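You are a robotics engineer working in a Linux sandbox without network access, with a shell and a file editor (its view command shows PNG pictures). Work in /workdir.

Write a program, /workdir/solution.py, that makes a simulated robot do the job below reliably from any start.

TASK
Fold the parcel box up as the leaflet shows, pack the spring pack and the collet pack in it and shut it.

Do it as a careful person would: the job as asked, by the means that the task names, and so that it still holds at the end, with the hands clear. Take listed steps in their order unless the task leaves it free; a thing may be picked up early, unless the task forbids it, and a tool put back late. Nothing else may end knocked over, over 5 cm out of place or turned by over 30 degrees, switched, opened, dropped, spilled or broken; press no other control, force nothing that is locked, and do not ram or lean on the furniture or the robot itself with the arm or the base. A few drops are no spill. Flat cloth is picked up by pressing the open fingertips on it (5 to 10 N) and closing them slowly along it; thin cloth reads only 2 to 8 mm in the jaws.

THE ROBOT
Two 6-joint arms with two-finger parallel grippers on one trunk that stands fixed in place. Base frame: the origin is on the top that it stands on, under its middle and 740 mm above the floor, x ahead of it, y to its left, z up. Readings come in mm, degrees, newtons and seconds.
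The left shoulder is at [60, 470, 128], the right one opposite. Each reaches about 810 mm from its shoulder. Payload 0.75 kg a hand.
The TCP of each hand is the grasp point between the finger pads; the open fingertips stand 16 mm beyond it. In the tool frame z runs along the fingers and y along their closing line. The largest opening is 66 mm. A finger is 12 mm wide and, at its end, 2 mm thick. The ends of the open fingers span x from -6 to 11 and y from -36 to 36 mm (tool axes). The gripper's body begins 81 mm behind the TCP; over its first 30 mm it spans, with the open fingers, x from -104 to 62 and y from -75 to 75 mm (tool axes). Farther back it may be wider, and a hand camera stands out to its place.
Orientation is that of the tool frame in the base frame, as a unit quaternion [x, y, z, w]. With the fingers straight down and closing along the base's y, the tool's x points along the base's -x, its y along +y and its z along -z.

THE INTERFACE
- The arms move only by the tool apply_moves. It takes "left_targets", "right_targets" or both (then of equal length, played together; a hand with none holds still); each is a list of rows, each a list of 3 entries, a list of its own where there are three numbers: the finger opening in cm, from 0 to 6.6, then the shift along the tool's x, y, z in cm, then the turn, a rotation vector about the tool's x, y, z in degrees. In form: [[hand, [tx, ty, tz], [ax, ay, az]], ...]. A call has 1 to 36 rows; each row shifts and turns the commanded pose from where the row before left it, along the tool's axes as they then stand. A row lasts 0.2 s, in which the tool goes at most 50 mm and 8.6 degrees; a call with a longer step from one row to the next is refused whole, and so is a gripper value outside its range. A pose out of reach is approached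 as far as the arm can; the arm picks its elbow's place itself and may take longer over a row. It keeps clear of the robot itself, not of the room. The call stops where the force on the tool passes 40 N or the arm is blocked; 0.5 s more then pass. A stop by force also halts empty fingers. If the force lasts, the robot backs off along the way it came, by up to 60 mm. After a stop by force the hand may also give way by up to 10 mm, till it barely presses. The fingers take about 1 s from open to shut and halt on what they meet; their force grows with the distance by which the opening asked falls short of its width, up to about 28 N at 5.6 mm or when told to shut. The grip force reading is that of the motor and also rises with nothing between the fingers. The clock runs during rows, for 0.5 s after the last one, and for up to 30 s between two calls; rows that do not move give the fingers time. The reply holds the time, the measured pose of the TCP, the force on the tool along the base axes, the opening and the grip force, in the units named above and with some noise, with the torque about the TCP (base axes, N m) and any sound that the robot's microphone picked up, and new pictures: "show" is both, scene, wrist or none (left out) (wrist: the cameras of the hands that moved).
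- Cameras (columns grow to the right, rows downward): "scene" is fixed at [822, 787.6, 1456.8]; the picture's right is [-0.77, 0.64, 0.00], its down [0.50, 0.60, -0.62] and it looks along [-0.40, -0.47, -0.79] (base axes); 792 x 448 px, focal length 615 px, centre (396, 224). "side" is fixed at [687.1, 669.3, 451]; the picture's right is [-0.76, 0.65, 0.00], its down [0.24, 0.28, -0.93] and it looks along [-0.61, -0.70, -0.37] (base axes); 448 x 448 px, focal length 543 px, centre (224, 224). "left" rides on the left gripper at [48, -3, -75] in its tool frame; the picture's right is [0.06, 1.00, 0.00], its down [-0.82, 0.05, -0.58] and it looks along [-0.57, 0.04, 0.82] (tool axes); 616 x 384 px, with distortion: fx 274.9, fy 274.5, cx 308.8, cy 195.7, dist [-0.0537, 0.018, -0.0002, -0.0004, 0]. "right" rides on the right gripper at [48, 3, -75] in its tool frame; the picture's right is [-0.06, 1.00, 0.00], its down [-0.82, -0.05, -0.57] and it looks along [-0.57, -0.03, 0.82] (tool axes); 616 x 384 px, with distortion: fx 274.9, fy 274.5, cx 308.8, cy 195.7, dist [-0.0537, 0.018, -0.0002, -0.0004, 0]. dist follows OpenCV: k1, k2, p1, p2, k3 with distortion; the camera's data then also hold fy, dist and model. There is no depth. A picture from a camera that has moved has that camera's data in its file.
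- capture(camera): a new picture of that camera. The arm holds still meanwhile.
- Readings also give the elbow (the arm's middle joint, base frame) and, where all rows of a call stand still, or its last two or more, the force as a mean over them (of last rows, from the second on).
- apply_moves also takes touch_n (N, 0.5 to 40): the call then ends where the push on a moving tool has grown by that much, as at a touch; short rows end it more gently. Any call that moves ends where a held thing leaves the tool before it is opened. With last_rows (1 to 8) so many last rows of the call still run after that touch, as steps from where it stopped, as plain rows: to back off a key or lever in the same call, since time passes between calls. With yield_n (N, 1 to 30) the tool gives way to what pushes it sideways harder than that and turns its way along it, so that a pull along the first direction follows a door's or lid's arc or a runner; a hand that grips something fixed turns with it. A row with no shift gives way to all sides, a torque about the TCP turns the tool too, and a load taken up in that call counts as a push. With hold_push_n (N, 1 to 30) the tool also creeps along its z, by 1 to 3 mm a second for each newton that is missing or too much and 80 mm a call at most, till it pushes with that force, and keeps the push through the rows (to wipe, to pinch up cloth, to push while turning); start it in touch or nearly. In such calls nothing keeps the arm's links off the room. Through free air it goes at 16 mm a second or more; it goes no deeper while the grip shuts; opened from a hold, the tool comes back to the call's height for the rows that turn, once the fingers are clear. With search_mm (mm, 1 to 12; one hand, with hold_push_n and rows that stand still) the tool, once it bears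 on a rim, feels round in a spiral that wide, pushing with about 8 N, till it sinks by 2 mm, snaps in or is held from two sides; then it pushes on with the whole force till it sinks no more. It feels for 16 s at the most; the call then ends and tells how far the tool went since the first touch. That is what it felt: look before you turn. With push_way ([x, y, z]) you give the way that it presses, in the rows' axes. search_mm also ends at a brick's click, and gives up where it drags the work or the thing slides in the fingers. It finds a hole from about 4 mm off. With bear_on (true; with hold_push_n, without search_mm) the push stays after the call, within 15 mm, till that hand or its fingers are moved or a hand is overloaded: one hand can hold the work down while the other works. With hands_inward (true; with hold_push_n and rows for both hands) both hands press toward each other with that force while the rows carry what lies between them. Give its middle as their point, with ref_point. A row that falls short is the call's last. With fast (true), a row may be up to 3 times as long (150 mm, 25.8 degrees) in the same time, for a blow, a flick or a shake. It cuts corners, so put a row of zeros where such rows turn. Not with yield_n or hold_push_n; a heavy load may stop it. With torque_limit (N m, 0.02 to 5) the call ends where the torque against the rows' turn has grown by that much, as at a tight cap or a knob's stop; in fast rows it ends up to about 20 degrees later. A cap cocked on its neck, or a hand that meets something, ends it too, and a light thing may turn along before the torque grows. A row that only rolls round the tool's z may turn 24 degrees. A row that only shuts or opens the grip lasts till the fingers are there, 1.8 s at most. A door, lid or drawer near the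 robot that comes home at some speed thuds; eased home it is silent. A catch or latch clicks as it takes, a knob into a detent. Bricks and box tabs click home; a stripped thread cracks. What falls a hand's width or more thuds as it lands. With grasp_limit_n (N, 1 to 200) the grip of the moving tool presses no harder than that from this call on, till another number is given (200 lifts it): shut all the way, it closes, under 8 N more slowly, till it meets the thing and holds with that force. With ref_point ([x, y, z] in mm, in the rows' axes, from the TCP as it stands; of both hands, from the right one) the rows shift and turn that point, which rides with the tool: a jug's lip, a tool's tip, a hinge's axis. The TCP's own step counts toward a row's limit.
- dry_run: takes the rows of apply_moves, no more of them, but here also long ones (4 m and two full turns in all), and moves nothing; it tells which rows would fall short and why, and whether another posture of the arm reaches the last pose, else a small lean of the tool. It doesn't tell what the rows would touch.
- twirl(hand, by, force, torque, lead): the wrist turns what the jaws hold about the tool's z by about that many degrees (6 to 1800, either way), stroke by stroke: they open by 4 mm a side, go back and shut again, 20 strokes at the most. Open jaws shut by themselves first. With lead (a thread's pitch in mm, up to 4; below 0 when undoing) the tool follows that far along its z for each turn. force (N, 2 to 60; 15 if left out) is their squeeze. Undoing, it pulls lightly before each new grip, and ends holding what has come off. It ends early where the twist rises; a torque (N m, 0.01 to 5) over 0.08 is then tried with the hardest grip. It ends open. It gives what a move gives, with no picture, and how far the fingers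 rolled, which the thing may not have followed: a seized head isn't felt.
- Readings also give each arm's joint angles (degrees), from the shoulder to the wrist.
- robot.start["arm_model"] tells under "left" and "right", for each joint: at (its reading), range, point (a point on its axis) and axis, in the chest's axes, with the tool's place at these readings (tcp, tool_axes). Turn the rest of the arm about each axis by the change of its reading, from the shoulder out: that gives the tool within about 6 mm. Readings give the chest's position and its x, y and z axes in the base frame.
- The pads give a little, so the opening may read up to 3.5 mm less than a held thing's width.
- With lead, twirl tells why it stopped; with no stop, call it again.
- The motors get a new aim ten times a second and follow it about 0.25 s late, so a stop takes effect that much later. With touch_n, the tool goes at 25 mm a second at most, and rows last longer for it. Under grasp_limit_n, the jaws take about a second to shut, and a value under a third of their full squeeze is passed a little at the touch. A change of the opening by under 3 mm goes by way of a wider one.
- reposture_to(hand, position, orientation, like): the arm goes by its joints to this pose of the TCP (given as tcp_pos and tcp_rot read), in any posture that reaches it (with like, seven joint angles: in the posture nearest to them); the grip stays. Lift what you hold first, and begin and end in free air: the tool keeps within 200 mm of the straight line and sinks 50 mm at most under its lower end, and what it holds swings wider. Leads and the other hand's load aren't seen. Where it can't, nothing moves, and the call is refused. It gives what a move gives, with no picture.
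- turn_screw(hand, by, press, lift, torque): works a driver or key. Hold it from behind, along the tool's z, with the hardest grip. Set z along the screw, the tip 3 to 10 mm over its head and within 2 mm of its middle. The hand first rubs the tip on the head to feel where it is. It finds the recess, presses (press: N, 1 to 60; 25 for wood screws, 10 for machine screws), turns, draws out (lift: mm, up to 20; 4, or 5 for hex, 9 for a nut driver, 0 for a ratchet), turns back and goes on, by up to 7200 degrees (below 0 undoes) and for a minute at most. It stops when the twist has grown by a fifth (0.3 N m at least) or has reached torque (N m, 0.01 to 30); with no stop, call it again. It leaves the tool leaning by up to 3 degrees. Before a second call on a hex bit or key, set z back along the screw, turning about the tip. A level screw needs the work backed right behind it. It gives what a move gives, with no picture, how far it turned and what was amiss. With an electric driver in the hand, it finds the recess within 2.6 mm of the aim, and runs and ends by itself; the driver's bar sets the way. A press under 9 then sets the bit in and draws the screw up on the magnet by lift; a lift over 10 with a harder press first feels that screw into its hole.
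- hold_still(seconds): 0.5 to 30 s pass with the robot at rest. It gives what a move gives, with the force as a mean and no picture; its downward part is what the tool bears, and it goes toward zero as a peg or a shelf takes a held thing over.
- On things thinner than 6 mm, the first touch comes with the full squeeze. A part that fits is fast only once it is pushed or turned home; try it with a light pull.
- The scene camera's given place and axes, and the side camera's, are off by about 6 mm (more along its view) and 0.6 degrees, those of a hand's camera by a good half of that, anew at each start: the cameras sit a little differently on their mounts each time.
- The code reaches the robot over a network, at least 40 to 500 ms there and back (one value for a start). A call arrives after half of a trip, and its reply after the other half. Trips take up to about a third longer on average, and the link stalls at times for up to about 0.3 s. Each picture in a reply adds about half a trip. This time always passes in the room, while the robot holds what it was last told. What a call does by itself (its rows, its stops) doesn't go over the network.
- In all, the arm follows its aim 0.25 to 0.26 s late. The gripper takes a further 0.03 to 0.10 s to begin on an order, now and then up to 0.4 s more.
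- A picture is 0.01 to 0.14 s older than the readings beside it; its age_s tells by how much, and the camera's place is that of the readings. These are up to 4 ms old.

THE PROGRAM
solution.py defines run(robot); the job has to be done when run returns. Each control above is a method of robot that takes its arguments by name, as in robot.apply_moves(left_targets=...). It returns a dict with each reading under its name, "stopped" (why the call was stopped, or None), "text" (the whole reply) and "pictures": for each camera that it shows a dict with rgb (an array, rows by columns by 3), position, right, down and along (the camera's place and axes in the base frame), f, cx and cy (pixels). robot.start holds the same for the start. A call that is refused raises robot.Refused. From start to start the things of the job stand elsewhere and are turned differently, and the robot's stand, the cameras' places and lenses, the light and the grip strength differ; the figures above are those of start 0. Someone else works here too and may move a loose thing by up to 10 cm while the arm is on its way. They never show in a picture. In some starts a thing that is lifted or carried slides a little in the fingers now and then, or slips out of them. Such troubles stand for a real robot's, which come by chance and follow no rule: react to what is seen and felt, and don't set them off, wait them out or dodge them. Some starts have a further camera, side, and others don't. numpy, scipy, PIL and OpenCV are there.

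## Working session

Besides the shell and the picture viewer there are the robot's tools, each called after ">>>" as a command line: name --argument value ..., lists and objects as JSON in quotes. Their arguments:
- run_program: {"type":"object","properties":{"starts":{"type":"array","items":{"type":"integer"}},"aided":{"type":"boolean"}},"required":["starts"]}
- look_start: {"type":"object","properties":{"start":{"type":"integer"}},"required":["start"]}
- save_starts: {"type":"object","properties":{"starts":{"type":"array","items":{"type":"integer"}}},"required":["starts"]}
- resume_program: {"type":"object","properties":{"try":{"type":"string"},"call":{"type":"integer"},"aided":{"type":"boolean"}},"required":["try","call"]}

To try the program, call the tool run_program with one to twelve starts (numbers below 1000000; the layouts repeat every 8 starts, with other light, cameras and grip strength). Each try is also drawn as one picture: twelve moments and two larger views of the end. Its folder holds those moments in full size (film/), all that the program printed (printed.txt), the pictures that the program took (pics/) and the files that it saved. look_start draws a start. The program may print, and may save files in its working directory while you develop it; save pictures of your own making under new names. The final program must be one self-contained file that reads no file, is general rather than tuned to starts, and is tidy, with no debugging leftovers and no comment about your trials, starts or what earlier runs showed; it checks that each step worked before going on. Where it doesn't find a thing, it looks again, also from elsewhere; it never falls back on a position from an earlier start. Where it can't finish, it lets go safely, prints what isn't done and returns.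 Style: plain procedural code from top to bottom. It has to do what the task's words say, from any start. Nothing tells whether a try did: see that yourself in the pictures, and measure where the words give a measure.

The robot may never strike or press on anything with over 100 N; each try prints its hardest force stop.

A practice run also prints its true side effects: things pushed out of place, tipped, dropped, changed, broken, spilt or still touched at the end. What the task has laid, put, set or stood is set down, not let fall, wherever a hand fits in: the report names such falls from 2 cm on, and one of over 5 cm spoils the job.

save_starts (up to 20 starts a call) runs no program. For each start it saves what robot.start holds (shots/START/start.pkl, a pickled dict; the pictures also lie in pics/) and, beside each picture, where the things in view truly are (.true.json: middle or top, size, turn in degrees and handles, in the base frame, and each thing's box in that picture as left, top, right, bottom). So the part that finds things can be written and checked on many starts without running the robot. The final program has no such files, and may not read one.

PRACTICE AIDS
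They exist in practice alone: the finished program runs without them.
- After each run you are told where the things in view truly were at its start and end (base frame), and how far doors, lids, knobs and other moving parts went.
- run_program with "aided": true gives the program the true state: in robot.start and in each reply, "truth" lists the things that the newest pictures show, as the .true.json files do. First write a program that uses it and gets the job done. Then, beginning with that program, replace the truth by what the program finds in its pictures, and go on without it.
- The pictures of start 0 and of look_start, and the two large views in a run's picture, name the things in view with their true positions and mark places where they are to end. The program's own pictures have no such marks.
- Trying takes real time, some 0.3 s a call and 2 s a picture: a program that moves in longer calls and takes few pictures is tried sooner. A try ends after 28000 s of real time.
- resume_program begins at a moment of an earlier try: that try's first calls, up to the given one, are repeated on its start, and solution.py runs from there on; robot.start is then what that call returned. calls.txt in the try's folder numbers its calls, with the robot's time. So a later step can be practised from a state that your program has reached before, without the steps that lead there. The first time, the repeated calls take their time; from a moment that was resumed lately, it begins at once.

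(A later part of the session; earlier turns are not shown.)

```bash
cd /workdir; cat dev/b_card.py; cat dev/d_steps.py
```

```text
def both(half):
    return half + [(-a, b) for a, b in half[::-1]]


def make_panels():
    """Each panel of the flat blank: its parent, a point on its crease, the way out from there, and its outline."""
    panels = dict(
        base=(None, (0, 0), (0, 1), both([(91.2, -96.6), (91.2, 96.6)])),
        front=('base', (0, 96.6), (0, 1), both([(92.4, 96.6), (92.4, 149.6)])),
        top=('front', (0, 149.6), (0, 1), both([(88.8, 149.6), (88.8, 156.5)])),
        inner=('top', (0, 156.5), (0, 1), both([(88.8, 156.5), (86, 208), (66, 208), (66, 210.9), (35, 210.9), (35, 208)])),
        back=('base', (0, -96.6), (0, -1), both([(91.3, -149.5), (91.3, -96.6)])),
        lid=('back', (0, -149.5), (0, -1), both([(87, -332.6), (87, -149.5)])),
        flap=('lid', (0, -332.6), (0, -1), both([(70, -376.6), (82, -332.6)])))
    for s in (1, -1):
        panels['side', s] = 'base', (91.2 * s, 0), (s, 0), [(s * a, b) for a, b in [(91.2, -93.1), (144.3, -93.1), (144.3, 93.1), (91.2, 93.1)]]
        panels['wing', s] = 'lid', (87 * s, 0), (s, 0), [(s * a, -b) for a, b in [(87, 155), (100, 158.5), (116.4, 175.7), (131.7, 204), (131.7, 308), (87, 325)]]
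        for e in (1, -1):
            panels['ear', s, e] = ('side', s), (0, 93.1 * e), (0, e), [(s * a, e * b) for a, b in [(94.7, 93.1), (142.4, 93.1), (142.4, 133), (132.8, 152.5), (94.7, 152.5)]]
    return panels


PANELS = make_panels()
PACKS = dict(spring=(110, 2, 0), collet=(75, 0, 2))


def panel_pose(name, folds):
    """Where a panel of the flat blank goes, in the box's frame, with the creases at these angles (degrees)."""
    parent, point, out, _ = PANELS[name]
    if parent is None:
        return np.eye(4)
    p = np.array([*point, 1.5])
    R = rotm(np.array([out[1], -out[0], 0]) * np.radians(folds[name]))
    return panel_pose(parent, folds) @ mat(p - R @ p, R)


def toward(h):
    """The way from the box toward this hand's shoulder."""
    return np.array([0, 1.0 if h == S['F'] else -1.0, 0])


def tilted(way, degrees):
    """The upward direction, tilted toward way."""
    return np.sin(np.radians(degrees)) * np.asarray(way, float) + np.cos(np.radians(degrees)) * UP


def raised(T, height):
    return mat(T[:3, 3] + height * UP, T[:3, :3])


def holding_pose(h, a, b, lean):
    return tool([a, b, 3], -tilted(toward(h), lean), toward(h), (8, 0, 16))


def rest_pose(h):
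    return tool(toward(h) * 190 + [20, 0, 170], -tilted(toward(h), 10), toward(h))


def hover(**poses):
    """Go through free air to where a step begins."""
    hands = [S[role] for role in poses]
    move({S[role]: [pose] for role, pose in poses.items()}, joints=True, rest=2)
    for h in hands:
        if gap(true_pose(h), goal(h))[0] > 6:
            print('ASTRAY', h, gap(true_pose(h), goal(h)))  # DEBUG
            doubt(h)
        learn(h)


def hold_down(h, T, force=28):
    move({h: [(raised(T, 12), None)]}, free=[h])
    move({h: [(T, None), (pressed(h, T, -force * UP), None)]}, step=8)


def lift_off(h, T):
    move({h: [(T, None), (raised(T, 90), None)]})


def check_grip(h, least, most):
    if not least <= S['last'][h + '_grip_width'] <= most:
        raise Mishap(f"the {h} hand's grip reads {S['last'][h + '_grip_width']} mm")


def on_panel(name, folds, along, r, face=0):
    """A point r from a panel's crease, and the panel's outward direction, with the creases at these angles."""
    _, point, out, _ = PANELS[name]
    P, out = panel_pose(name, {**S['folds'], **folds}), np.array([*out, 0.0])
    return at(P, np.array([*point, 1.5 + 1.5 * face]) + along * np.abs(out[[1, 0, 2]]) + r * out), P[:3, :3] @ out


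def flap_grasp(name, folds, along, x, r=22):
    p, way = on_panel(name, folds, along, r)
    return tool(p, -way, x, (3, 0, 16))


def lift_flap(role, name, along, width, x, hold, push, lifted, swept, most=36):
    """Raise a flap's edge off the bench by friction while the other hand holds the blank, and take it between the fingers."""
    helper = 'F' if role == 'K' else 'K'
    h, other = S[role], S[helper]
    out = np.array([*PANELS[name][2], 0.0])
    sign = np.sign(np.cross(-UP, x) @ out)
    span = at(inv(S['box']), hold[:3, 3]) - on_panel(name, lifted(0), along, width)[0]
    aim = (span - (span @ out) * out) * [1, 1, 0] / abs(span @ out)

    def finger(folds, r, lean, gap=66, force=0, down=0):
        (p, way), tip = on_panel(name, folds, along, r), (3, sign * gap / 2, 16)
        T = tool(p, -tilted(out, lean), x, tip)
        return (pressed(h, T, force * (aim - way) - down * UP, tip) if force else T), gap

    def holding(force):
        return [(pressed(other, hold, force / 2 * (out - aim) - 28 * UP), 0)]

    hover(**{role: (raised(finger(lifted(0), width + 5, 0)[0], 90), 66), helper: (raised(hold, 90), 0)})
    move({h: [finger(lifted(12), width + 6, 8)]}, free=[h])
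    hold_down(other, hold)
    move({h: [finger(lifted(0), width + 5, 8), finger(lifted(-5), width + 4, 8)]}, step=8)
    move({h: [finger(lifted(-4), width, 8, force=push + 4, down=4)], other: holding(push)}, step=5)
    move({h: [finger(lifted(t), width, min(20, 8 + 0.6 * t), force=push, down=-2) for t in range(0, most + 1, 6)]}, step=2, turn=2)
    snap('lifted')
    move({h: [finger(lifted(most), width + 7, 20), finger(lifted(10), width + 10, 16), finger(lifted(0), width + 6, 16)], other: holding(0)}, step=6)
    move({h: [finger(swept(0), width - 2, 16, force=0.4 * push)] +
             [finger(swept(t), width - 2 - t / 4, 16 - t / 13, 66 - t / 2, force=push * max(0, 0.4 - t / 150)) for t in range(10, 81, 10)]}, step=6)
    snap('swept')
    grasp = flap_grasp(name, swept(80), along, x)
    move({h: [(grasp, 14), (grasp, 0)]}, step=6, rest=3)
    check_grip(h, 0.8, 6)
    move({other: [(hold, 0), (raised(hold, 60), 0), (rest_pose(other), 66)]})


def fold_side(s):
    name, h, b = ('side', s), S['K'], -72
    x = toward(h)
    hold = holding_pose(S['F'], max(-25 * s, 155 - S['box'][0, 3]), b + 35, 34)
    lift_flap('K', name, b, 53.1, x, hold, 20, lambda t: {name: t}, lambda t: {name: t})
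    move({h: [(flap_grasp(name, {name: t}, b, x), 0) for t in [*range(90, 141, 10), *range(130, 79, -10)]]}, step=6)
    move({h: [(None, 40)]}, rest=3)
    move({h: [(raised(goal(h), 80), None)]})
    S['folds'][name] = 70


def slide_blank(to):
    """Slide the blank along the bench with both hands pressed on it."""
    def holds():
        return {S['F']: holding_pose(S['F'], 0, 20, 12), S['K']: holding_pose(S['K'], 0, -225, 12)}

    hover(**{role: (raised(holds()[S[role]], 90), 40) for role in 'FK'})
    move({h: [(raised(T, 12), 40)] for h, T in holds().items()}, free=HANDS)
    move({h: [(T, 40), (pressed(h, T, -9 * UP), 40)] for h, T in holds().items()}, step=8)
    S['box'], drag = blend(S['box'], to, 1.12), {h: np.zeros(3) for h in HANDS}
    for _ in range(3):
        move({h: [(mat(drag[h]) @ pressed(h, T, -9 * UP), 40)] for h, T in holds().items()}, step=10, turn=2, rest=2)
        drag = {h: drag[h] + (T - true_pose(h))[:3, 3] * [1, 1, 0] for h, T in holds().items()}
    snap('slid')
    move({h: [(raised(T, 5), 40)] for h, T in holds().items()}, step=4)
    move({h: [(raised(T, 90), 40)] for h, T in holds().items()})
    S['box'] = to


def fold_ear(s, e):
    name, (role, helper) = ('ear', s, e), 'FK'[::e]
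    h, other = S[role], S[helper]

    def grasp(angle, lift=0, out=0):
        P = panel_pose(name, {('side', s): 85, name: angle})
        return tool(at(P, [s * (121 + lift), e * 127, 1.5 - out]), P[:3, :3] @ [-s, 0, 0], P[:3, :3] @ [0, e, 0], (3, 0, 16))

    hold, start = holding_pose(other, 0, -175 * e, 10), S['folds'][name]
    hover(**{role: (grasp(start, 80, 5), 48), helper: (raised(hold, 90), 50)})
    hold_down(other, hold, 15)
    move({h: [(grasp(start, 0, 5), 48), (grasp(start), 0)]}, step=12, rest=5)
    check_grip(h, 0.8, 6)
    move({h: [(grasp(t), 0) for t in [*np.linspace(start, 144, 19), *range(134, 69, -8)]]}, turn=8)
    move({h: [(grasp(70), 24), (grasp(70), 24), (grasp(70, 80), 24)]})
    lift_off(other, hold)
    S['folds'][name] = 70


def chain(front, top):
    return dict(front=front, top=top / 2, inner=top / 2)


def crease_top():
    """Fold the inner wall over, so that it stands off the front wall."""
    h, x = S['F'], np.array([-1.0, 0, 0])
    lift_flap('F', 'inner', 0, 51.5, x, holding_pose(S['K'], 0, -30, 27), 14, lambda t: chain(0.1 * t, 0.9 * t), lambda t: chain(0.48 * t, 0.52 * t), 72)
    move({h: [(flap_grasp('inner', chain(38 - 30 * t, 42 + 90 * t), 0, x), 0) for t in np.linspace(0, 1, 9)]}, step=6)
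    snap('over')
    move({h: [(flap_grasp('inner', chain(8 + 12 * t, 132 - 69 * t), 0, x), 0) for t in np.linspace(0, 1, 6)]}, step=6)
    move({h: [(None, 40)]}, rest=3)
    move({h: [(raised(goal(h), 70), None)]})
    S['folds'].update(front=7, top=66, inner=1)


def raise_front():
    h, other, out = S['F'], S['K'], np.array([0, 1.0, 0])

    def finger(p, lean):
        return tool(p, -tilted(out, lean), [-1, 0, 0], (3, 33, 16)), 66

    def push(angle):
        return finger(on_panel('front', dict(front=angle), 0, 44, -1)[0], 35 + angle / 5)

    hold = holding_pose(other, 0, -45, 30)
    hover(F=finger([0, 175, 90], 35), K=(raised(hold, 90), 0))
    hold_down(other, hold)
    move({h: [finger([0, 168, 12], 35), finger([0, 160, 4], 35)]}, step=12, free=[h])
    move({h: [push(t) for t in range(5, 106, 10)]}, step=6)
    snap('pushed')
    move({h: [push(t) for t in range(95, 44, -10)] + [finger([0, 160, 40], 40), finger([0, 170, 110], 35)]}, step=10)
    lift_off(other, hold)
    S['folds'].update(front=54, top=66)


def two_tips(outer, inner, a=0, x=-1):
    """The pose and opening that put the fingertips at these places (b, z), across the front wall."""
    d = np.subtract(outer, inner)
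    return tool([a, *np.add(outer, inner) / 2], [0, d[1], -d[0]], [x, 0, 0], (3, 0, 16)), np.linalg.norm(d) - 2


def front_pinch(lean=0):
    return tool([0, 93, 14], -tilted([0, 1, 0], lean), [-1, 0, 0], (3, 0, 16))


def push_side(s):
    """Push a side wall upright, so that its ear springs in under the front wall's top."""
    h, x, tip = S['K'], toward(S['K']), (3, -30 * s, 16)

    def finger(a, z=36):
        return tool([s * a, -40, z], -tilted(x, 28) - [0.12 * s, 0, 0], x, tip)

    hover(K=(finger(118, 100), 60))
    move({h: [(finger(118), 60)]}, free=[h])
    move({h: [(finger(92), 60), (pressed(h, finger(86), [-5 * s, 0, 0], tip), 60)]}, step=5, rest=3)
    snap('side')
    move({h: [(finger(95), 60), (finger(112), 60), (finger(112, 100), 60)]}, step=10)


def roll_front():
    """Stand the front wall up, roll the inner wall over the ears and rock it till its tabs click into their slots."""
    h, other = S['F'], S['K']
    front, top = S['folds']['front'], S['folds']['top']

    def roof(front, top, above=0, force=0):
        T, gap = two_tips(*at(panel_pose('top', dict(front=front, top=top)), [[0, 153.6, -above], [0, 197.6, -above]])[:, 1:])
        return (pressed(h, T, -force * tilted([0, 1, 0], 90 - front), (3, 22, 16)) if force else T), gap

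    def straddle(outer, angle):
        T, gap = two_tips(outer, on_panel('inner', dict(front=90, top=90, inner=angle), 0, 42, -1)[0][1:])
        return pressed(h, T, -6 * tilted([0, 1, 0], angle)), gap

    hold = holding_pose(other, 0, -70, 34)
    hover(F=roof(front, top, 50), K=(raised(hold, 90), 0))
    hold_down(other, hold)
    move({h: [roof(front, top, 10)]}, free=[h])
    move({h: [roof(front + t * (84 - front), top + t * (91 - top), 0, 4 + 16 * t) for t in np.linspace(0, 1, 7)]}, step=5, turn=3)
    snap('roof')
    S['folds'].update(front=90, top=85)
    move({other: [(hold, 0), (raised(hold, 110), 0)]})
    for s in (-1, 1):
        push_side(s)
    hover(K=(raised(hold, 90), 0))
    hold_down(other, hold)
    snap('held')
    move({h: [straddle((98, 60), 4), straddle((109, 58), 6), straddle((108, 36), 6), straddle((101, 16), 8)]}, step=5, turn=4)
    snap('astride')
    move({h: [straddle((99, 15), angle) for angle in (20, 35, 50, 65)]}, step=4, turn=3, rest=2)
    snap('rolled')
    move({h: [(front_pinch(), None)]}, step=2, turn=3, rest=2)
    move({h: [(None, 0)]}, rest=6)
    snap('pinched'); where(h)
    clicks = 0
    for lean in (9, -7, 11, -9, 13, -11):
        move({h: [(front_pinch(lean), 0)]}, turn=2, rest=3)
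        snap(f'rock{lean}'); where(h)
        clicks += S['last']['text'].count('click')
        if clicks > 1:
            break
    move({h: [(front_pinch(), 0)]}, turn=2)
    move({h: [(None, 40)]}, rest=3)
    move({h: [(raised(goal(h), 70), None)]})
    lift_off(other, hold)
    S['folds'].update({'front': 90, 'top': 80, 'inner': 100, **{k: 89 for s in (1, -1) for k in (('side', s), ('ear', s, 1))}})
```

```bash
cd /workdir; cat dev/e_lid.py; cat dev/f_main.py
```

```text
def tipped(angle):
    """The motion that tips the box onto its front edge."""
    return S['box'] @ turned(np.array([0, 98.1, 0]), [-np.radians(angle), 0, 0]) @ inv(S['box'])


def pinch_front():
    h, pinch = S['F'], front_pinch()
    hover(F=(raised(pinch, 80), 36))
    move({h: [(pinch, 36), (pinch, 0)]}, step=15, rest=3)
    check_grip(h, 5, 13)


def release_front():
    move({S['F']: [(None, 36)]}, rest=3)
    move({S['F']: [(raised(goal(S['F']), 75), None)]})


def slide_box(to):
    """Slide the box by its front wall."""
    pinch_front()
    S['box'] = to
    move({S['F']: [(front_pinch(), 0)]}, step=10, turn=2, rest=2)
    release_front()


def lid_grasp(r=22, **folds):
    return flap_grasp('flap', folds, 0, [-1, 0, 0], r)


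def raise_back():
    """Tip the box to lift the lid off the bench, take the lid by its flap, push the ears in and raise the back wall."""
    h, k, pinch = S['F'], S['K'], front_pinch()

    def ears(b, z, lean):
        return tool([0, b, z], -tilted(toward(h), lean), toward(h), (8, 0, 16))

    flat = dict(back=-3, lid=0, flap=0)
    pinch_front()
    hover(K=(tipped(30) @ lid_grasp(75, **flat), 66))
    move({h: [(tipped(t) @ pinch, 0) for t in range(0, 31, 5)]}, step=8, turn=3, rest=3)
    snap('tipped'); where(h)
    move({k: [(tipped(30) @ lid_grasp(**flat), grip) for grip in (66, 0)]}, rest=4)
    move({h: [(tipped(30 - t) @ pinch, 0) for t in range(0, 31, 5)],
          k: [(tipped(30 - t) @ lid_grasp(back=t / 5 - 3, lid=t / 6, flap=0.7 * t), 0) for t in range(0, 31, 5)]}, step=8, turn=3)
    check_grip(k, 0.8, 6)
    release_front()
    hover(F=(ears(-140, 80, 22), 56))
    move({h: [(ears(-145, 10, 10), 56)]}, free=[h])
    move({h: [(ears(-80, 10, 10), 56)]}, step=8)
    snap('ears')
    move({h: [(ears(-80, 8, 45), 56)]}, free=[h])
    move({h: [(ears(-80, 3, 45), 56), (pressed(h, ears(-80, 3, 45), -20 * UP, (8, 0, 16)), 56)]}, step=8)
    move({k: [(lid_grasp(back=t, lid=min(9, 5 + t / 4), flap=21 - 0.42 * t), 0) for t in np.linspace(3, 92, 15)]}, step=12, turn=3)
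    snap('back'); where(k)
    move({k: [(lid_grasp(back=92 - 60 * t, lid=9 - 11 * t, flap=18 * t - 18), 0) for t in np.linspace(0, 1, 8)]}, step=15)
    move({k: [(None, 40)]}, rest=3)
    move({k: [(lid_grasp(70, back=30, lid=0, flap=0), 40), (raised(lid_grasp(70, back=30, lid=0, flap=0), 70), 40)]})
    move({h: [(ears(-80, 3, 45), 10), (ears(-80, 14, 45), 10)]}, step=8)
    move({h: [(ears(-50, 40, 35), 10), (ears(-20, 90, 20), 10)]})
    S['folds'].update({'back': 23, 'lid': 7, 'flap': 0, ('ear', 1, -1): 81, ('ear', -1, -1): 81})


def crease_wing(s):
    h, k, name, slant = S['F'], S['K'], ('wing', s), np.radians(25 - 10 * s)

    def grasp(angle, back=0):
        P = panel_pose(name, {**S['folds'], name: angle})
        z = np.array([-s * np.sin(slant), np.cos(slant), 0])
        x = np.array([-s * np.cos(slant), -np.sin(slant), 0])
        return tool(at(P, np.array([s * 108, -292, 1.5]) - back * z), P[:3, :3] @ z, P[:3, :3] @ x, (3, 0, 16))

    hold, start = holding_pose(h, 0, -30, 30), S['folds'][name]
    hover(K=(raised(grasp(start, 45), 70), 50), F=(raised(hold, 90), 0))
    hold_down(h, hold, 20)
    move({k: [(grasp(start, 42), 50)]}, free=[k])
    move({k: [(grasp(start), 50), (grasp(start), 0)]}, step=12, rest=4)
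    check_grip(k, 0.8, 6)
    move({k: [(grasp(t), 0) for t in np.linspace(start, 110, 12)]}, turn=6)
    snap('over'); where(k)
    move({k: [(grasp(t), 0) for t in range(105, 59, -10)]}, turn=6)
    move({k: [(None, 30)]}, rest=3)
    move({k: [(grasp(60, 45), 30), (raised(grasp(60, 45), 70), 30)]})
    lift_off(h, hold)
    S['folds'][name] = 54


def crease_flap():
    h, k = S['F'], S['K']
    hold = holding_pose(h, 0, -30, 30)
    hover(K=(raised(lid_grasp(58), 80), 50), F=(raised(hold, 90), 0))
    hold_down(h, hold, 20)
    move({k: [(lid_grasp(56), 50)]}, free=[k])
    move({k: [(lid_grasp(), 50), (lid_grasp(), 0)]}, rest=4)
    check_grip(k, 0.8, 6)
    move({k: [(lid_grasp(back=23, lid=3, flap=t), 0) for t in np.linspace(S['folds']['flap'], 120, 13)]}, step=15)
    snap('flap'); where(k)
    move({k: [(lid_grasp(back=23, lid=3, flap=t), 0) for t in range(110, 59, -10)]}, step=15)
    move({k: [(None, 40)]}, rest=3)
    move({k: [(lid_grasp(70, back=23, lid=3, flap=58), 40)]})
    lift_off(h, hold)
    S['folds']['flap'] = 57


def pack_grasp(P):
    """The grasp from above across a pack that lies at pose P."""
    P = inv(S['box']) @ P
    return tool(P[:3, 3] + 3 * UP, -UP, -P[:3, 0] * np.sign(P[0, 0]), (3, 0, 16))


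def view_pack(name, P):
    """Look closely at where a pack should lie, and give its pose if it does."""
    h, grasp = S['F'], pack_grasp(P)
    hover(F=(raised(grasp, 115) @ mat([30, 0, 0]), 66))
    clear, P = search_pack(glance([h])[0], name, P[:3, 3], 60, 1.25, P[2, 3])
    return P if clear > 0.2 else None


def find_pack(name):
    """Seek a pack in the scene picture and from the hands' cameras, and look closely at the likeliest places."""
    for _ in range(2):
        go_to_rest()
        picture = S['robot'].capture(camera='scene')['pictures']['scene']
        views = [make_view(picture, given_pose(picture), white_balance([picture])), *glance(HANDS)]
        finds = [search_pack(view, name, S['box'][:3, 3] * [0.8, 3, 0], 420, 2.5, 0) for view in views]
        for clear, P in sorted(finds, key=lambda find: -find[0]):
            P = view_pack(name, P) if clear > 0.08 else None
            if P is not None:
                return P
    raise Mishap(f'the {name} pack is not to be seen')


def put_pack(name, b):
    h, put = S['F'], tool([0, b, 6], -UP, [-1, 0, 0], (3, 0, 16))
    grasp = pack_grasp(find_pack(name))
    move({h: [(raised(grasp, 25), 66)]}, free=[h])
    move({h: [(grasp, 66), (grasp, 0)]}, step=12, rest=3)
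    where(h)
    check_grip(h, 40, 48)
    move({h: [(raised(grasp, 75), 0), (raised(put, 70), 0), (raised(put, 10), 0)]}, free=[h])
    check_grip(h, 40, 48)
    move({h: [(put, 0), (put, 54)]}, step=5, rest=3)
    move({h: [(raised(put, 85), 54)]})


def lid_frame(back, lid):
    """The lid's frame: origin in the middle of its crease, y along it toward the flap, z out of its outer face."""
    return panel_pose('lid', dict(back=back, lid=lid)) @ mat([0, -149.5, 1.5], np.diag([1.0, -1, -1]))


def tuck_wings():
    """Raise the lid, squeeze its wings together and lower them in between the side walls."""
    h, k = S['F'], S['K']

    def lid_at(angle):
        back = min(90, angle - np.interp(angle, [30, 115], [7, 28])) if angle < 118 else 90
        return lid_frame(back, angle - back)

    def corner(angle, a, off=0, force=0):
        L = lid_at(angle)
        slant, dive = np.radians([np.interp(angle, [30, 115, 150], [66, 20, -10]), np.interp(angle, [30, 80], [8, 27])])
        line, out = np.array([np.cos(dive), 0, -np.sin(dive)]), np.array([np.sin(dive), 0, np.cos(dive)])
        z = -np.cos(slant) * out - np.sin(slant) * np.array([0, 1, 0])
        x = np.cross(z, line)
        T = tool(at(L, np.array([a, 148, off + 1.5]) + (33 - 66 * np.array([1, 0, 0])) * line), L[:3, :3] @ z, L[:3, :3] @ x * -np.sign(x[1]), (3, 0, 16))
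        return (pressed(k, T, [-force, 0, 0]) if force else T), 66

    def finger(angle, a, force=0):
        T = tool(at(lid_at(angle), [-a, 142, -28]), [0.47, -0.62, -0.62], [0, 1, -1], (3, 0, 16))
        return (pressed(h, T, [force, 0, 0]) if force else T), 0

    start = S['folds']['back'] + S['folds']['lid']
    under = corner(start, 125, 25)[0]
    pinch_front()
    hover(K=(raised(under @ mat([0, 0, -70]), 120), 66))
    move({k: [(under @ mat([0, 0, -70]), 66), (under, 66)]})
    move({k: [corner(t, 125) for t in np.linspace(start - 3, 115, 16)]}, step=15, turn=4)
    snap('raised'); where(k)
    release_front()
    hover(F=(finger(115, 135)[0] @ mat([0, 0, -60]), 0))
    move({h: [finger(115, 122)]}, free=[h])
    move({h: [finger(115, 108), finger(115, 84, 5)], k: [corner(115, 108), corner(115, 82, 0, 5)]}, step=6, rest=2)
    snap('squeezed'); where(h); where(k)
    angles = np.linspace(115, 152, 10)
    move({h: [finger(t, 84, 5) for t in angles], k: [corner(t, 82, 0, 5) for t in angles]}, step=8, turn=3)
    snap('lowered'); where(h); where(k)
    move({h: [finger(152, 90), finger(152, 115)], k: [corner(152, 90), corner(152, 100)]}, step=8)
    move({h: [(raised(goal(h), 90), None)], k: [(raised(goal(k), 50), None)]})
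    S['folds'].update({'back': 90, 'lid': 60, ('wing', 1): 88, ('wing', -1): 88})


def tuck_flap():
    """Bend the flap in behind the front wall, with the other hand behind the box, and press the lid home."""
    h, k = S['F'], S['K']

    def astride(angle, l, off=0, force=0):
        L = lid_frame(90, angle)
        T, gap = two_tips(at(L, [0, l, off - 17])[1:], at(L, [0, 160, off + 1.5])[1:], -30, 1)
        return (pressed(h, T, [0, -force, 0]) if force else T), min(66, gap + 1)

    def behind(b, force=0, up=0):
        T = tool([-30, b, 44 + up], -tilted(toward(k), 40), toward(k), (-2, 0, 16))
        return (pressed(k, T, [0, force, 0]) if force else T), 50

    angle = S['folds']['lid'] + S['folds']['back'] - 90
    hover(F=astride(angle, 208, 60), K=behind(-130, 0, 70))
    move({h: [astride(angle, 208), astride(68, 208)]}, step=10)
    move({k: [behind(-115), behind(-99)]}, step=12)
    move({h: [astride(70, 197), astride(70, 179, 0, 8)], k: [behind(-98), behind(-98, 8)]}, step=4, rest=4)
    snap('flap'); where(h); where(k)
    move({h: [astride(t, 179, 0, 8) for t in (76, 82)]}, step=4, rest=2)
    snap('lid82'); where(h)
    move({h: [astride(82, 185), astride(82, 208)], k: [behind(-98), behind(-99)]}, step=4, rest=3)
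    T, gap = astride(90, 208)
    move({h: [(T, gap), (pressed(h, T, -10 * UP), gap)]}, step=5, rest=2)
    snap('home'); where(h)
    move({h: [(T, gap), astride(90, 208, 15), astride(90, 208, 90)], k: [behind(-100), behind(-120), behind(-130, 0, 90)]})
    S['folds'].update(lid=90, flap=90)


def glance(hands):
    """Fresh views from these hands' cameras."""
    play({h: [] for h in hands}, show='wrist')
    return [make_view(S['last']['pictures'][h], camera_pose(h, S[h]['q']), S[h]['gain']) for h in hands]


def go_to_rest():
    hover(**{role: (rest_pose(S[role]), 66) for role in 'FK'})


def let_go():
    """Take the load off the hands, open them and draw them clear."""
    def ease(h):
        return true_pose(h), S[h]['grip']

    def release(h):
        width = S['last'][h + '_grip_width']
        return None, min(66, width + 14) if S[h]['grip'] < width - 0.8 else S[h]['grip']

    def back_off(h):
        return goal(h) @ mat([0, 0, -35]), None

    def rise(h):
        return raised(goal(h), np.clip(170 - goal(h)[2, 3], 0, 100)), None

    for aim in (ease, release, back_off, rise):
        for h in HANDS:
            try:
                move({h: [aim(h)]}, step=10, rest=3)
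            except Mishap as mishap:
                print(f'while letting go: {mishap}')


def survey():
    """Find the blank, and learn from views of it where each hand truly is."""
    picture = S['robot'].capture(camera='scene')['pictures']['scene']
    view = make_view(picture, given_pose(picture), white_balance([picture]))
    _, S['box'] = max((search_box(view, plan_frame(210, 0, yaw), S['folds'], 150, range(-30, 31, 3), 10) for yaw in (0, np.pi)), key=lambda find: find[0])
    S['F'], S['K'] = HANDS if S['box'][1, 1] > 0 else HANDS[::-1]
    shots = []
    for q in np.radians(SURVEY):
        n = 1 + int(max(np.degrees(np.abs(q - S[h]['goal']).max()) for h in HANDS) / 7)
        play({h: [(p, 66) for p in np.linspace(S[h]['goal'], q, n + 1)[1:]] for h in HANDS}, rest=2, free=HANDS, show='wrist')
        shots += [(h, S[h]['q'], S['last']['pictures'][h]) for h in HANDS]
    for h in HANDS:
        S[h]['gain'] = white_balance([picture for hand, _, picture in shots if hand == h])
    arms, S['box'], agreeing = calibrate(shots, S['box'])
    for h in HANDS:
        correct_arm(h, *arms[h])
    calibrated(agreeing)  # DEBUG
    return agreeing >= 5


def look(creases=()):
    go_to_rest()
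    views = glance(HANDS)
    fit = fit_edges(views, S['box'], S['folds'], {'box': (10, 3), **dict.fromkeys(creases, 12)}, (0.5, 0.1), (12, 8, 6, 4, 3, 2, 2))
    expected = dict(S['folds']), S['box']  # DEBUG
    S['box'], S['folds'] = fit['box'], fit['folds']
    looked(creases, fit, expected)  # DEBUG


def attempt(what, creases, step, *args):
    try:
        step(*args)
    except Mishap as mishap:
        print(f'{what}: {mishap}')
        trace()  # DEBUG
        let_go()
    look(creases)


def bring_to(nearest, farthest, b):
    """Have the box square to the robot, so far ahead of the mast and b toward the front hand, where both hands have room."""
    side, latched = np.sign(S['box'][1, 1]), S['folds']['inner'] > 60
    for _ in range(3):
        x = S['box'][0, 3]
        place = plan_frame(np.clip(x, nearest + 5, farthest - 5), b * side, np.pi * (side > 0))
        if nearest <= x <= farthest and abs(S['box'][1, 3] - b * side) < 9 and gap(place, S['box'])[1] < 3:
            return
        attempt('sliding the box', (), slide_box if latched else slide_blank, place)


def secure(what, place, least, step, *args):
    """Repeat a step till the cameras show each of its creases bent by at least so many degrees."""
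    for _ in range(3):
        if place:
            bring_to(*place)
        attempt(what, least, step, *args)
        if all(S['folds'][name] >= angle for name, angle in least.items()):
            return
    raise Stuck(what)


SURVEY = [[-21, -24, 144, 57, 90, 50], [23, 3, 115, 33, 87, -85], [46, 16, 81, 15, 86, -128],
          [108, 1, 124, -50, 75, -54], [114, -7, 128, -53, 71, 24], [63, -8, 118, 30, 55, 72], [55, -11, 111, 6, 72, -36]]


def stages():
    yield 'far side', (160, 197, -25), {('side', 1): 55}, fold_side, 1
    yield 'near side', (219, 231, -32), {('side', -1): 55}, fold_side, -1
    for e in (1, -1):
        for s in (-1, 1):
            yield 'ear', (206, 218, -20), {('ear', s, e): 55}, fold_ear, s, e
    yield 'top', (206, 218, -20), {'top': 45, 'front': -9}, crease_top
    yield 'front', (206, 218, -20), {'top': 45, 'front': 40}, raise_front
    yield 'roll', (206, 218, -20), {'front': 75}, roll_front
    yield 'back', (218, 230, 58), {'back': 12, 'lid': -20}, raise_back
    for s in (1, -1):
        yield 'wing', (218, 230, 58), {('wing', s): 40, 'back': 12, 'lid': -20}, crease_wing, s
    yield 'flap', (218, 230, 58), {'flap': 40, 'back': 12, 'lid': -20}, crease_flap
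    yield 'spring', None, {}, put_pack, 'spring', -33
    yield 'collet', None, {'back': 12, 'lid': -20}, put_pack, 'collet', 33
    yield 'wings', (218, 230, 58), {'back': 75, 'lid': 40}, tuck_wings
    yield 'shut', None, {'back': 80, 'lid': 84}, tuck_flap
```

```bash
cd /workdir; cat dev/c_see.py; cat dev/dbg.py; cat dev/exp10.py dev/exp12.py dev/build.sh
```

```text
def make_rims():
    """A map of the flat blank's panels (1 mm a pixel), and points along their rims: panel, place, way out, cut or creased."""
    chart, rims = np.full((620, 320), 255, np.uint8), []
    for i, (name, (_, _, _, outline)) in enumerate(PANELS.items()):
        poly = np.array(outline, float)
        cv2.fillPoly(chart, [np.int32((poly + CHART) * 16)], i, shift=4)
        sense = np.sign(cv2.contourArea(np.float32(poly), True))
        creases = [(point, out) for n, (parent, point, out, _) in PANELS.items() if parent and name in (n, parent)]
        for p, q in zip(poly, np.roll(poly, -1, 0)):
            length = np.linalg.norm(q - p)
            way = (q - p) / length
            cut = not any(np.abs((np.array([p, q]) - point) @ out).max() < 0.01 for point, out in creases)
            if length > 12:
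                rims += [[i, *(p + s * way), sense * way[1], -sense * way[0], cut] for s in np.linspace(3, length - 3, int(length / 5))]
    return chart, np.array(rims)


CHART = np.array([160, 390])
MAP, RIMS = make_rims()


def all_panels(box, folds):
    return np.array([box @ panel_pose(name, folds) for name in PANELS])


def pixel(image, uv, outside=0):
    u, v = np.rint(uv[..., 0]).astype(int), np.rint(uv[..., 1]).astype(int)
    inside = (u >= 0) & (v >= 0) & (u < image.shape[1]) & (v < image.shape[0])
    return np.where(inside, image[v * inside, u * inside], outside)


def given_pose(picture):
    return mat(picture['position'], ortho(np.column_stack([picture[k] for k in ('right', 'down', 'along')])))


def warmth(rgb):
    return (rgb[..., 0] - rgb[..., 2]) / (rgb.sum(-1) + 30)


def white_balance(pictures):
    """Colour gains that give card its usual hue in this camera."""
    rgb = np.concatenate([np.float32(p['rgb'][::4, ::4]).reshape(-1, 3) for p in pictures])
    tone = np.median(rgb[(warmth(rgb) > 0.03) & (rgb.max(1) > 80)], 0)
    return np.float32([0.394, 0.342, 0.264]) * tone.sum() / tone


def make_view(picture, T, gain):
    """A picture with its camera, and maps of what looks like card, like the bench and like the robot."""
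    rgb = np.float32(picture['rgb']) * gain
    soft = cv2.GaussianBlur(rgb, (0, 0), 0.8)
    warm, light = warmth(soft), soft.max(2)
    dark = cv2.morphologyEx(np.uint8((light < 70) & (warm > -0.06)), cv2.MORPH_OPEN, np.ones((7, 7)))
    return dict(T=T, rgb=soft, f=np.array([picture['f'], picture.get('fy', picture['f'])]), centre=np.array([picture['cx'], picture['cy']]),
                dist=picture.get('dist', np.zeros(5)), card=(warm > 0.05) & (light > 60), bench=warm < -0.04,
                free=cv2.dilate(dark, np.ones((7, 7))) == 0, shade=cv2.GaussianBlur(rgb[..., 0] - 0.5 * rgb[..., 2], (0, 0), 0.6))


def project(view, T, points):
    p = (points - T[:3, 3]) @ T[:3, :3]
    x = p[..., :2] / np.maximum(p[..., 2:], 1)
    r = np.minimum((x * x).sum(-1, keepdims=True), 3)
    return view['centre'] + view['f'] * x * (1 + r * (view['dist'][0] + r * view['dist'][1]))


def rays(view, T, uv):
    x = y = (uv - view['centre']) / view['f']
    for _ in range(4):
        r = np.minimum((x * x).sum(-1, keepdims=True), 3)
        x = y / (1 + r * (view['dist'][0] + r * view['dist'][1]))
    return np.concatenate([x, np.ones_like(x[..., :1])], -1) @ T[:3, :3].T


def first_hit(poses, eye, ways):
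    """Which panel each ray meets first (-1: none)."""
    depth, which = np.full(len(ways), np.inf), np.full(len(ways), -1)
    for i, P in enumerate(poses):
        o, d = at(inv(P), eye), ways @ P[:3, :3]
        t = (3 * (o[2] > 1.5) - o[2]) / np.where(np.abs(d[:, 2]) > 1e-6, d[:, 2], 1e-6)
        hit = (pixel(MAP, o[:2] + t[:, None] * d[:, :2] + CHART, 255) == i) & (t > 0) & (t < depth)
        depth[hit], which[hit] = t[hit], i
    return which


def rim_points(poses, panel, local):
    return np.einsum('nij,nj->ni', poses[panel, :3, :3], local) + poses[panel, :3, 3]


def rims_in_view(view, T, poses):
    """The rim points that should show as edges: their panel, place on it, pixel, way out in the picture, and whether bench lies beyond."""
    panel, eye = RIMS[:, 0].astype(int), T[:3, 3]
    eyes = np.array([at(inv(P), eye) for P in poses])[panel]
    local, out = np.c_[RIMS[:, 1:3], 3.0 * (eyes[:, 2] > 1.5)], np.c_[RIMS[:, 3:5], np.zeros(len(RIMS))]
    uv, beside, beyond, under = (project(view, T, rim_points(poses, panel, p)) for p in (local, local + cross(out, UP), local + out, local * [1, 1, -1] + 3 * UP))
    normal = (beside - uv)[:, ::-1] * [1, -1]
    normal *= (np.sign(((beyond - uv) * normal).sum(1)) / (np.linalg.norm(normal, axis=1) + 1e-9))[:, None]
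    thick = ((under - uv) * normal).sum(1)
    inner, outer = (first_hit(poses, eye, rays(view, T, uv + d[:, None] * normal)) for d in (np.full(len(uv), -3.0), np.maximum(thick, 0) + 3))
    edge = first_hit(poses, eye, rays(view, T, uv - normal))
    ahead = (rim_points(poses, panel, local) - eye) @ T[:3, 2] > 30
    keep = ahead & (inner == panel) & (edge == panel) & ((outer < 0) | (RIMS[:, 5] > 0) & (thick > 1) & (outer != panel))
    return panel[keep], local[keep], uv[keep], normal[keep], outer[keep] < 0


def find_edges(view, uv, normal, clear, width):
    """Where the card's face ends along each normal, and which of these edges are real ones."""
    steps = np.arange(-width - 0.5, width + 0.6, 0.5)
    line = np.float32(uv[:, None] + steps[:, None] * normal[:, None])
    shade = cv2.remap(view['shade'], line[..., 0], line[..., 1], cv2.INTER_LINEAR, borderMode=cv2.BORDER_REPLICATE)
    line, normals = line[:, 1:-1], normal[:, None]
    drop = (shade[:, :-2] - shade[:, 2:]) / (np.abs(shade[:, :-2]) + 25)
    bench = pixel(view['bench'], line + 3 * normals) | pixel(view['bench'], line + 7 * normals)
    sound = pixel(view['free'], line) & pixel(view['card'], line - 2.5 * normals) & (bench | ~clear[:, None])
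    best, rows = np.clip((drop * sound * (1 - 0.3 * (steps[1:-1] / width) ** 2)).argmax(1), 1, drop.shape[1] - 2), np.arange(len(uv))
    slope = shade[:, :-2] - shade[:, 2:]
    before, peak, after = (slope[rows, best + i] for i in (-1, 0, 1))
    shift = steps[1:-1][best] + np.clip(0.25 * (after - before) / np.maximum(2 * peak - before - after, 1e-3), -0.7, 0.7)
    return uv + shift[:, None] * normal, (sound[rows, best] > 0) & (drop[rows, best] > 0.08)


def shifted(box, a, b, turn):
    return box @ mat([a, b, 0], rotm([0, 0, turn]))


def search_box(view, box, folds, reach, turns, margin):
    """The place near box where most of its outline has card inside and bench outside, and the share of it that does."""
    grid = np.arange(-reach, reach + 1, margin)
    shifts = np.stack(np.meshgrid(grid, grid, [0]), -1).reshape(-1, 1, 3)
    best = 0, box
    for turn in np.radians(turns):
        B = shifted(box, 0, 0, turn)
        poses = all_panels(B, folds)
        panel, local, _, normal, clear = rims_in_view(view, view['T'], poses)
        points, normal = rim_points(poses, panel, local)[clear][::3], normal[clear][::3]
        uv = project(view, view['T'], points + shifts)
        step = normal * (margin * view['f'][0] / np.linalg.norm(points - view['T'][:3, 3], axis=1))[:, None]
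        score = (pixel(view['card'], uv - step) & pixel(view['bench'], uv + step)).sum(1) / max(len(points), 40)
        if score.max() > best[0]:
            best = score.max(), mat(shifts[score.argmax(), 0]) @ B
    return best


def fit_edges(views, box, folds, loose, slack, widths):
    """Fit the box's place, the loose creases (name: degrees) and the cameras (slack: mm, degrees) to the edges in the views."""
    names = [n for n in loose if n in PANELS]
    spread = np.r_[np.array(loose.get('box', (0, 0)))[[0, 0, 1]] * [1, 1, np.pi / 180], [loose[n] for n in names],
                   np.tile(np.repeat([slack[0], np.radians(slack[1])], 3), len(views))]

    def state(x):
        x = x * spread
        return (shifted(box, *x[:3]), {**folds, **{n: folds[n] + d for n, d in zip(names, x[3:])}},
                [v['T'] @ mat(c[:3], rotm(c[3:])) for v, c in zip(views, x[3 + len(names):].reshape(-1, 6))])

    def misses(x):
        B, angles, cameras = state(x)
        poses = all_panels(B, angles)
        return np.concatenate([((project(v, T, rim_points(poses, panel, local)) - uv) * normal).sum(1)
                               for v, T, (panel, local, uv, normal) in zip(views, cameras, matches)])

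    x, unit_steps = np.zeros(len(spread)), np.eye(len(spread))
    for width in widths:
        B, angles, cameras = state(x)
        matches, expected = [], []
        for v, T in zip(views, cameras):
            panel, local, uv, normal, clear = rims_in_view(v, T, all_panels(B, angles))
            found, real = find_edges(v, uv, normal, clear, width)
            matches.append((panel[real], local[real], found[real], normal[real]))
            expected.append(panel[pixel(v['free'], uv) > 0])
        r = misses(x)
        J = np.column_stack([(misses(x + 0.01 * e) - r) / 0.01 for e in unit_steps])
        step, noise = np.zeros(len(x)), max(0.6, width / 4)
        for scale in (3, 2, 1, 1):
            weight = 1 / (1 + ((r + J @ step) / noise / scale) ** 2) ** 2 / (2 * noise) ** 2
            H = J.T @ (J * weight[:, None]) + unit_steps
            step = -np.linalg.solve(H, J.T @ (weight * r) + x)
        x += step
    good = np.concatenate([m[0] for m in matches])[np.abs(misses(x)) < 1.2]
    B, angles, cameras = state(x)
    return dict(box=B, folds=angles, cameras=cameras, cover=np.linalg.inv(H) * np.outer(spread, spread),
                seen=np.bincount(good, minlength=len(PANELS)), expected=np.bincount(np.concatenate(expected), minlength=len(PANELS)))


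def camera_pose(h, q):
    return fk(S[h], q + S[h]['off'])[0] @ S[h]['mount']


def calibrate(shots, box):
    """Correct each arm's model from views (hand, joints, picture) of the flat blank; give the blank's place and how many views agree."""
    spread = np.r_[np.tile(np.r_[np.full(6, 0.035), 5, 5, 0.006, 0.006, 3, 3, 6, 0.006, 0.006, 0.006], 2), 100, 100, 0.5]

    def state(x):
        x = x * spread
        return {h: (y[:6], mat([*y[6:8], 0]) @ turned(S[h]['pt'][0] * [1, 1, 0], [*y[8:10], 0]), S[h]['mount'] @ mat(y[10:13], rotm(y[13:])))
                for h, y in zip(HANDS, x[:32].reshape(2, 16))}, shifted(box, *x[32:])

    def camera(h, q, off, stand, mount):
        return stand @ fk(S[h], q + S[h]['off'] + off)[0] @ mount

    def misses(x):
        arms, B = state(x)
        errors = [(inv(B @ T) @ camera(h, q, *arms[h]), L) for h, q, T, L in sights]
        return np.concatenate([L @ np.r_[D[:3, 3], rotv(D[:3, :3])] for D, L in errors] + [x])

    x = np.zeros(len(spread))
    for rough in (True, False):
        (arms, B), sights = state(x), []
        for h, q, picture in shots:
            view = make_view(picture, camera(h, q, *arms[h]), S[h]['gain'])
            near = search_box(view, B, S['folds'], 64, np.arange(-9, 10, 1.5), 8)[1] if rough else B
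            fit = fit_edges([view], near, S['folds'], {}, *(((12, 4), (16, 12, 8, 6, 4, 3, 2, 2)) if rough else ((6, 1.2), (6, 4, 3, 2, 2))))
            if fit['seen'].sum() > 50:
                cover = fit['cover'][-6:, -6:] + np.diag(np.repeat([0.2, 0.001], 3) ** 2)
                sights.append((h, q, inv(near) @ fit['cameras'][0], np.linalg.cholesky(np.linalg.inv(cover)).T))
        result = least_squares(misses, least_squares(misses, x, loss='soft_l1').x, loss='cauchy', f_scale=2.5)
        x = result.x
    agree = [s[0] for s, miss in zip(sights, result.fun[:-len(x)].reshape(-1, 6)) if np.abs(miss).max() < 3]
    S['dbg'] = result, sights  # DEBUG
    return (*state(x), min(agree.count(h) for h in HANDS))


def correct_arm(h, off, stand, mount):
    A = S[h]
    A.update(off=A['off'] + off, goal=A['goal'] + off, mount=mount, pt=at(stand, A['pt']), ax=A['ax'] @ stand[:3, :3].T,
             lim=A['lim'] + np.c_[np.maximum(off, 0), np.minimum(off, 0)], **{k: stand @ A[k] for k in ('stand', 'T', 'cmd')})


def search_pack(view, name, centre, reach, cell, floor):
    """Where a white label lies in a rim of the pack's colour: how clearly, and the pack's pose."""
    length, strong, weak = PACKS[name]
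    tint = np.log((view['rgb'][..., strong] + 10) / (view['rgb'][..., weak] + 10))
    maps = np.dstack([np.abs(tint) + (view['rgb'].max(2) < 90), tint]).astype(np.float32)
    grid = np.arange(-reach - 60, reach + 61, cell)
    plane = np.stack(np.meshgrid(grid, grid, [0]), -1)[:, :, 0]
    best = 0, None
    for yaw in np.radians(np.arange(0, 180, 2 * cell)):
        T = mat([*centre[:2], floor + 18], rotm([0, 0, yaw]))
        uv = np.float32(project(view, view['T'], at(T, plane)))
        flat, sides = cv2.remap(maps, uv[..., 0], uv[..., 1], cv2.INTER_LINEAR), []
        for axis, half, window in ((1, length / 2, (2, 30)), (0, 22.5, (length / 3, 2))):
            band = cv2.blur(flat, tuple(int(w / cell) | 1 for w in window))
            sides += [np.roll(band[..., 1], round(s * (half - 2.5) / cell), axis) - np.roll(band[..., 0], round(s * (half - 8) / cell), axis) for s in (1, -1)]
        sides[2:] = [np.roll(side, round(s * length / 4 / cell), 1) for side in sides[2:] for s in (1, -1)]
        score = (np.min(sides, 0) + 0.3 * np.mean(sides, 0)) * (np.hypot(plane[..., 0], plane[..., 1]) <= reach)
        if score.max() > best[0]:
            best = score.max(), T @ mat(plane.reshape(-1, 3)[score.argmax()] - [0, 0, 18])
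    return best


import pickle, sys
np.set_printoptions(suppress=True, linewidth=200, precision=1)
SHOWN, LOG, DBG = {}, [], dict(G=np.eye(4), truth=True, snaps=True)


def print(*a):
    import builtins
    with open('story.txt', 'a') as f:
        builtins.print(*a, file=f)
    if DBG.get('mock') or not str(a[0]).startswith((' ', '[', '--', 'calib')):
        builtins.print(*a)


def slim(r):
    pics = {c: {**p, 'rgb': cv2.imencode('.jpg', np.asarray(p['rgb'])[:, :, ::-1], [cv2.IMWRITE_JPEG_QUALITY, 97 if c != 'scene' else 85, cv2.IMWRITE_JPEG_SAMPLING_FACTOR, 0x111111])[1]} for c, p in (r.get('pictures') or {}).items()}
    return {**r, 'pictures': pics}


def record(r, tag=''):
    if not DBG.get('mock'):
        LOG.append(dict(r=slim(r), tag=tag, box=S.get('box'), folds=dict(S['folds']), **{h: dict(q=S[h]['q'], goal=S[h]['goal'], cam=camera_pose(h, S[h]['q']) if 'mount' in S[h] else None, gain=S[h].get('gain'), true=true_pose(h), aim=goal(h)) for h in HANDS}))


def dump():
    pickle.dump(dict(log=LOG, start=slim(S['robot'].start), G=DBG['G']), open('log.pkl', 'wb'))


def key_of(n, mirror):
    w = n.replace('parcel box ', '').split()
    s = (1 if w[0] == 'left' else -1) * mirror
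    if w[0] in ('left', 'right'):
        return ('side', s) if w[1] == 'side' else ('wing', s) if w[-1] == 'wing' else ('ear', s, 1 if w[1] == 'front' else -1)
    return {'front wall': 'front', 'wall top': 'top', 'inner wall': 'inner', 'back wall': 'back', 'lid': 'lid', 'lid flap': 'flap'}.get(' '.join(w))


def short(k):
    return k if isinstance(k, str) else k[0][0] + ''.join('+' if x > 0 else '-' for x in k[1:])


def true_state(r):
    things = {t['name']: t for t in r.get('truth') or []}
    P, Q = [], []
    for n, p in (('', (0, 0)), (' left side', (-91.2, 0)), (' right side', (91.2, 0)), (' front wall', (0, -96.6)), (' back wall', (0, 96.6))):
        t = things.get('parcel box' + n)
        if t:
            P.append(p); Q.append(t['pivot' if n else 'centre'][:2])
    B = None
    if len(P) > 1:
        P, Q = np.array(P) @ [1, 1j], np.array(Q) @ [1, 1j]
        yaw = np.angle(((Q - Q.mean()) * np.conj(P - P.mean())).sum())
        c = Q.mean() - P.mean() * np.exp(1j * yaw)
        B = DBG['G'] @ plan_frame(c.real, c.imag, yaw)
    mirror = round(np.linalg.det((S['box'] if B is None else B)[:3, :3]))
    return B, {key_of(n, mirror): t['now'] for n, t in things.items() if 'now' in t and n.startswith('parcel box ')}, things


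def box_err(B, T):
    D = inv(T) @ B
    return np.r_[D[:2, 3], np.degrees(np.arctan2(D[1, 0], D[0, 0]))]


def changes(folds):
    new = {k: v for k, v in folds.items() if abs(v - SHOWN.get(k, 0)) > 2.5}
    SHOWN.update(new)
    return sorted(f'{short(k)}={v:.0f}' for k, v in new.items())


def snap(tag='', cam='scene'):
    if DBG.get('mock') or not DBG['snaps']:
        return
    r = S['robot'].capture(camera=cam)
    record(r, tag)
    B, folds, things = true_state(r)
    tilt = things.get('parcel box', {}).get('tilt')
    print(f"  [{len(LOG)}] {tag}", '' if B is None else box_err(B, S['box']), f'tilt{tilt}' if tilt else '', *changes(folds), *[l for l in S['last']['text'].split('\n') if 'heard' in l.lower()])


def calibrated(n):
    B = true_state(S['last'])[0]
    if B is not None:
        DBG['G'] = S['box'] @ inv(B)
    print('calibrated', n, S['box'][:2, 3], *[np.degrees(S[h]['off']) for h in HANDS])


def looked(creases, fit, expected):
    B, folds, things = true_state(S['last'])
    LOG[-1].update(tag='look', creases=list(creases), expected=expected)
    print(f"[{len(LOG)}] t={S['last']['t']:.0f} look", S['box'][:2, 3], '' if B is None else f"err{box_err(S['box'], B)} moved{box_err(B, expected[1])}", *[f"{short(k)}:{S['folds'][k]:.0f}/{folds.get(k, np.nan):.0f}" for k in creases], '|', *changes(folds))
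    if DBG['truth'] and B is not None:
        S['box'] = B
        S['folds'].update(folds)


def where(h, tip=(0, 0, 16)):
    if DBG.get('mock'):
        return
    B = S['box']
    tip = np.array(tip, float) * [1, np.linalg.det(B[:3, :3]), 1]
    g = at(inv(B), at(fk(S[h], S[h]['goal'])[0], tip))
    p = at(inv(B), at(true_pose(h), tip))
    print(f"      {h[0]} at{p} off{p - g} F{np.array(S['last'][h + '_wrist_force']) @ B[:3, :3]} g{S['last'][h + '_grip_width']}")


def trace():
    import traceback
    print('    in', *[f'{f.name}:{f.lineno}' for f in traceback.extract_tb(sys.exc_info()[2])[1:]])


def run(robot):
    begin(robot)
    try:
        survey()
        look()
        for what, *step in stages():
            print('--', what)
            secure(what, *step)
    except (Stuck, Mishap) as e:
        print('STUCK', e)
    finally:
        dump()


def trials(role, name, along, width, x, hold, cases):
    helper = 'F' if role == 'K' else 'K'
    h, other = S[role], S[helper]
    out = np.array([*PANELS[name][2], 0.0])
    sign = np.sign(np.cross(-UP, x) @ out)
    edge = on_panel(name, {}, along, width, -1)[0]

    def finger(z, r, lean, force=0, down=0):
        tip = (3, sign * 33, 16)
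        T = tool(edge + r * out + z * UP, -tilted(out, lean), x, tip)
        return (pressed(h, T, -force * out - down * UP, tip) if force else T), 66

    def state():
        f = true_state(S['last'])[1]
        e = on_panel(name, f, along, width, -1)[0]
        p = at(inv(S['box']), at(true_pose(h), np.array([3, sign * 33 * np.linalg.det(S['box'][:3, :3]), 16])))
        return f'tip {(p - edge) @ out:5.1f} {p[2]:4.1f} edge {e[2]:4.1f} F{np.array(S["last"][h + "_wrist_force"]) @ S["box"][:3, :3] @ out:3.0f}'

    hover(**{role: (raised(finger(0, 5, 0)[0], 90), 66), helper: (raised(hold, 90), 0)})
    move({h: [finger(12, 6, 8)]}, free=[h])
    hold_down(other, hold)
    for push, lean, step, down, pre in cases:
        try:
            move({h: [finger(0, 5, lean), finger(-3, 4, lean)]}, step=8)
            move({h: [finger(-2, 0, lean, push + pre, down)], other: [(pressed(other, hold, push / 2 * out - 28 * UP), 0)]}, step=5)
            a = state()
            move({h: [finger(7, 0, lean, push, -2)]}, step=step)
            b = state()
            play({h: []}, rest=3)
            print(f' {short(name)} P{push} L{lean} S{step} D{down} pre{pre} | {a} | {b} | {state()}')
            move({h: [finger(8, 7, lean), finger(12, 7, lean)], other: [(pressed(other, hold, -28 * UP), 0)]}, step=10)
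        except Mishap as e:
            print(' ', push, lean, step, e)
            move({h: [finger(12, 7, lean)]}, step=10)
    lift_off(other, hold)
    move({h: [finger(90, 7, 8)]})


def run(robot):
    begin(robot)
    DBG['snaps'] = False
    survey()
    look()
    bring_to(219, 231, -32)
    cases = [(20, 8, 2, 4, 4), (20, 8, 8, 4, 4), (20, 8, 20, 4, 0), (20, 0, 8, 4, 0), (20, -6, 8, 4, 0), (20, 16, 8, 4, 0), (20, 8, 8, 12, 0), (20, 0, 8, 12, 0), (26, 8, 8, 4, 0), (12, 8, 8, 4, 0), (12, 0, 8, 4, 0), (20, 8, 2, 4, 4)]
    trials('K', ('side', -1), -72, 53.1, toward(S['K']), holding_pose(S['F'], 25, -37, 34), cases)
    look()
    cases = [(14, 8, 2, 4, 4), (14, 8, 8, 4, 0), (14, 0, 8, 4, 0), (14, -6, 8, 4, 0), (14, 16, 8, 4, 0), (14, 30, 8, 4, 0), (22, 8, 8, 4, 0), (22, 0, 8, 4, 0), (14, 0, 8, 12, 0), (14, 8, 2, 4, 4)]
    trials('F', 'inner', 0, 51.5, np.array([-1.0, 0, 0]), holding_pose(S['K'], 0, -30, 27), cases)
    look()
    dump()
#!/bin/bash
cd /workdir; cat dev/a_core.py dev/b_card.py dev/c_see.py dev/d_steps.py dev/e_lid.py dev/f_main.py dev/dbg.py dev/$1.py > solution.py
```

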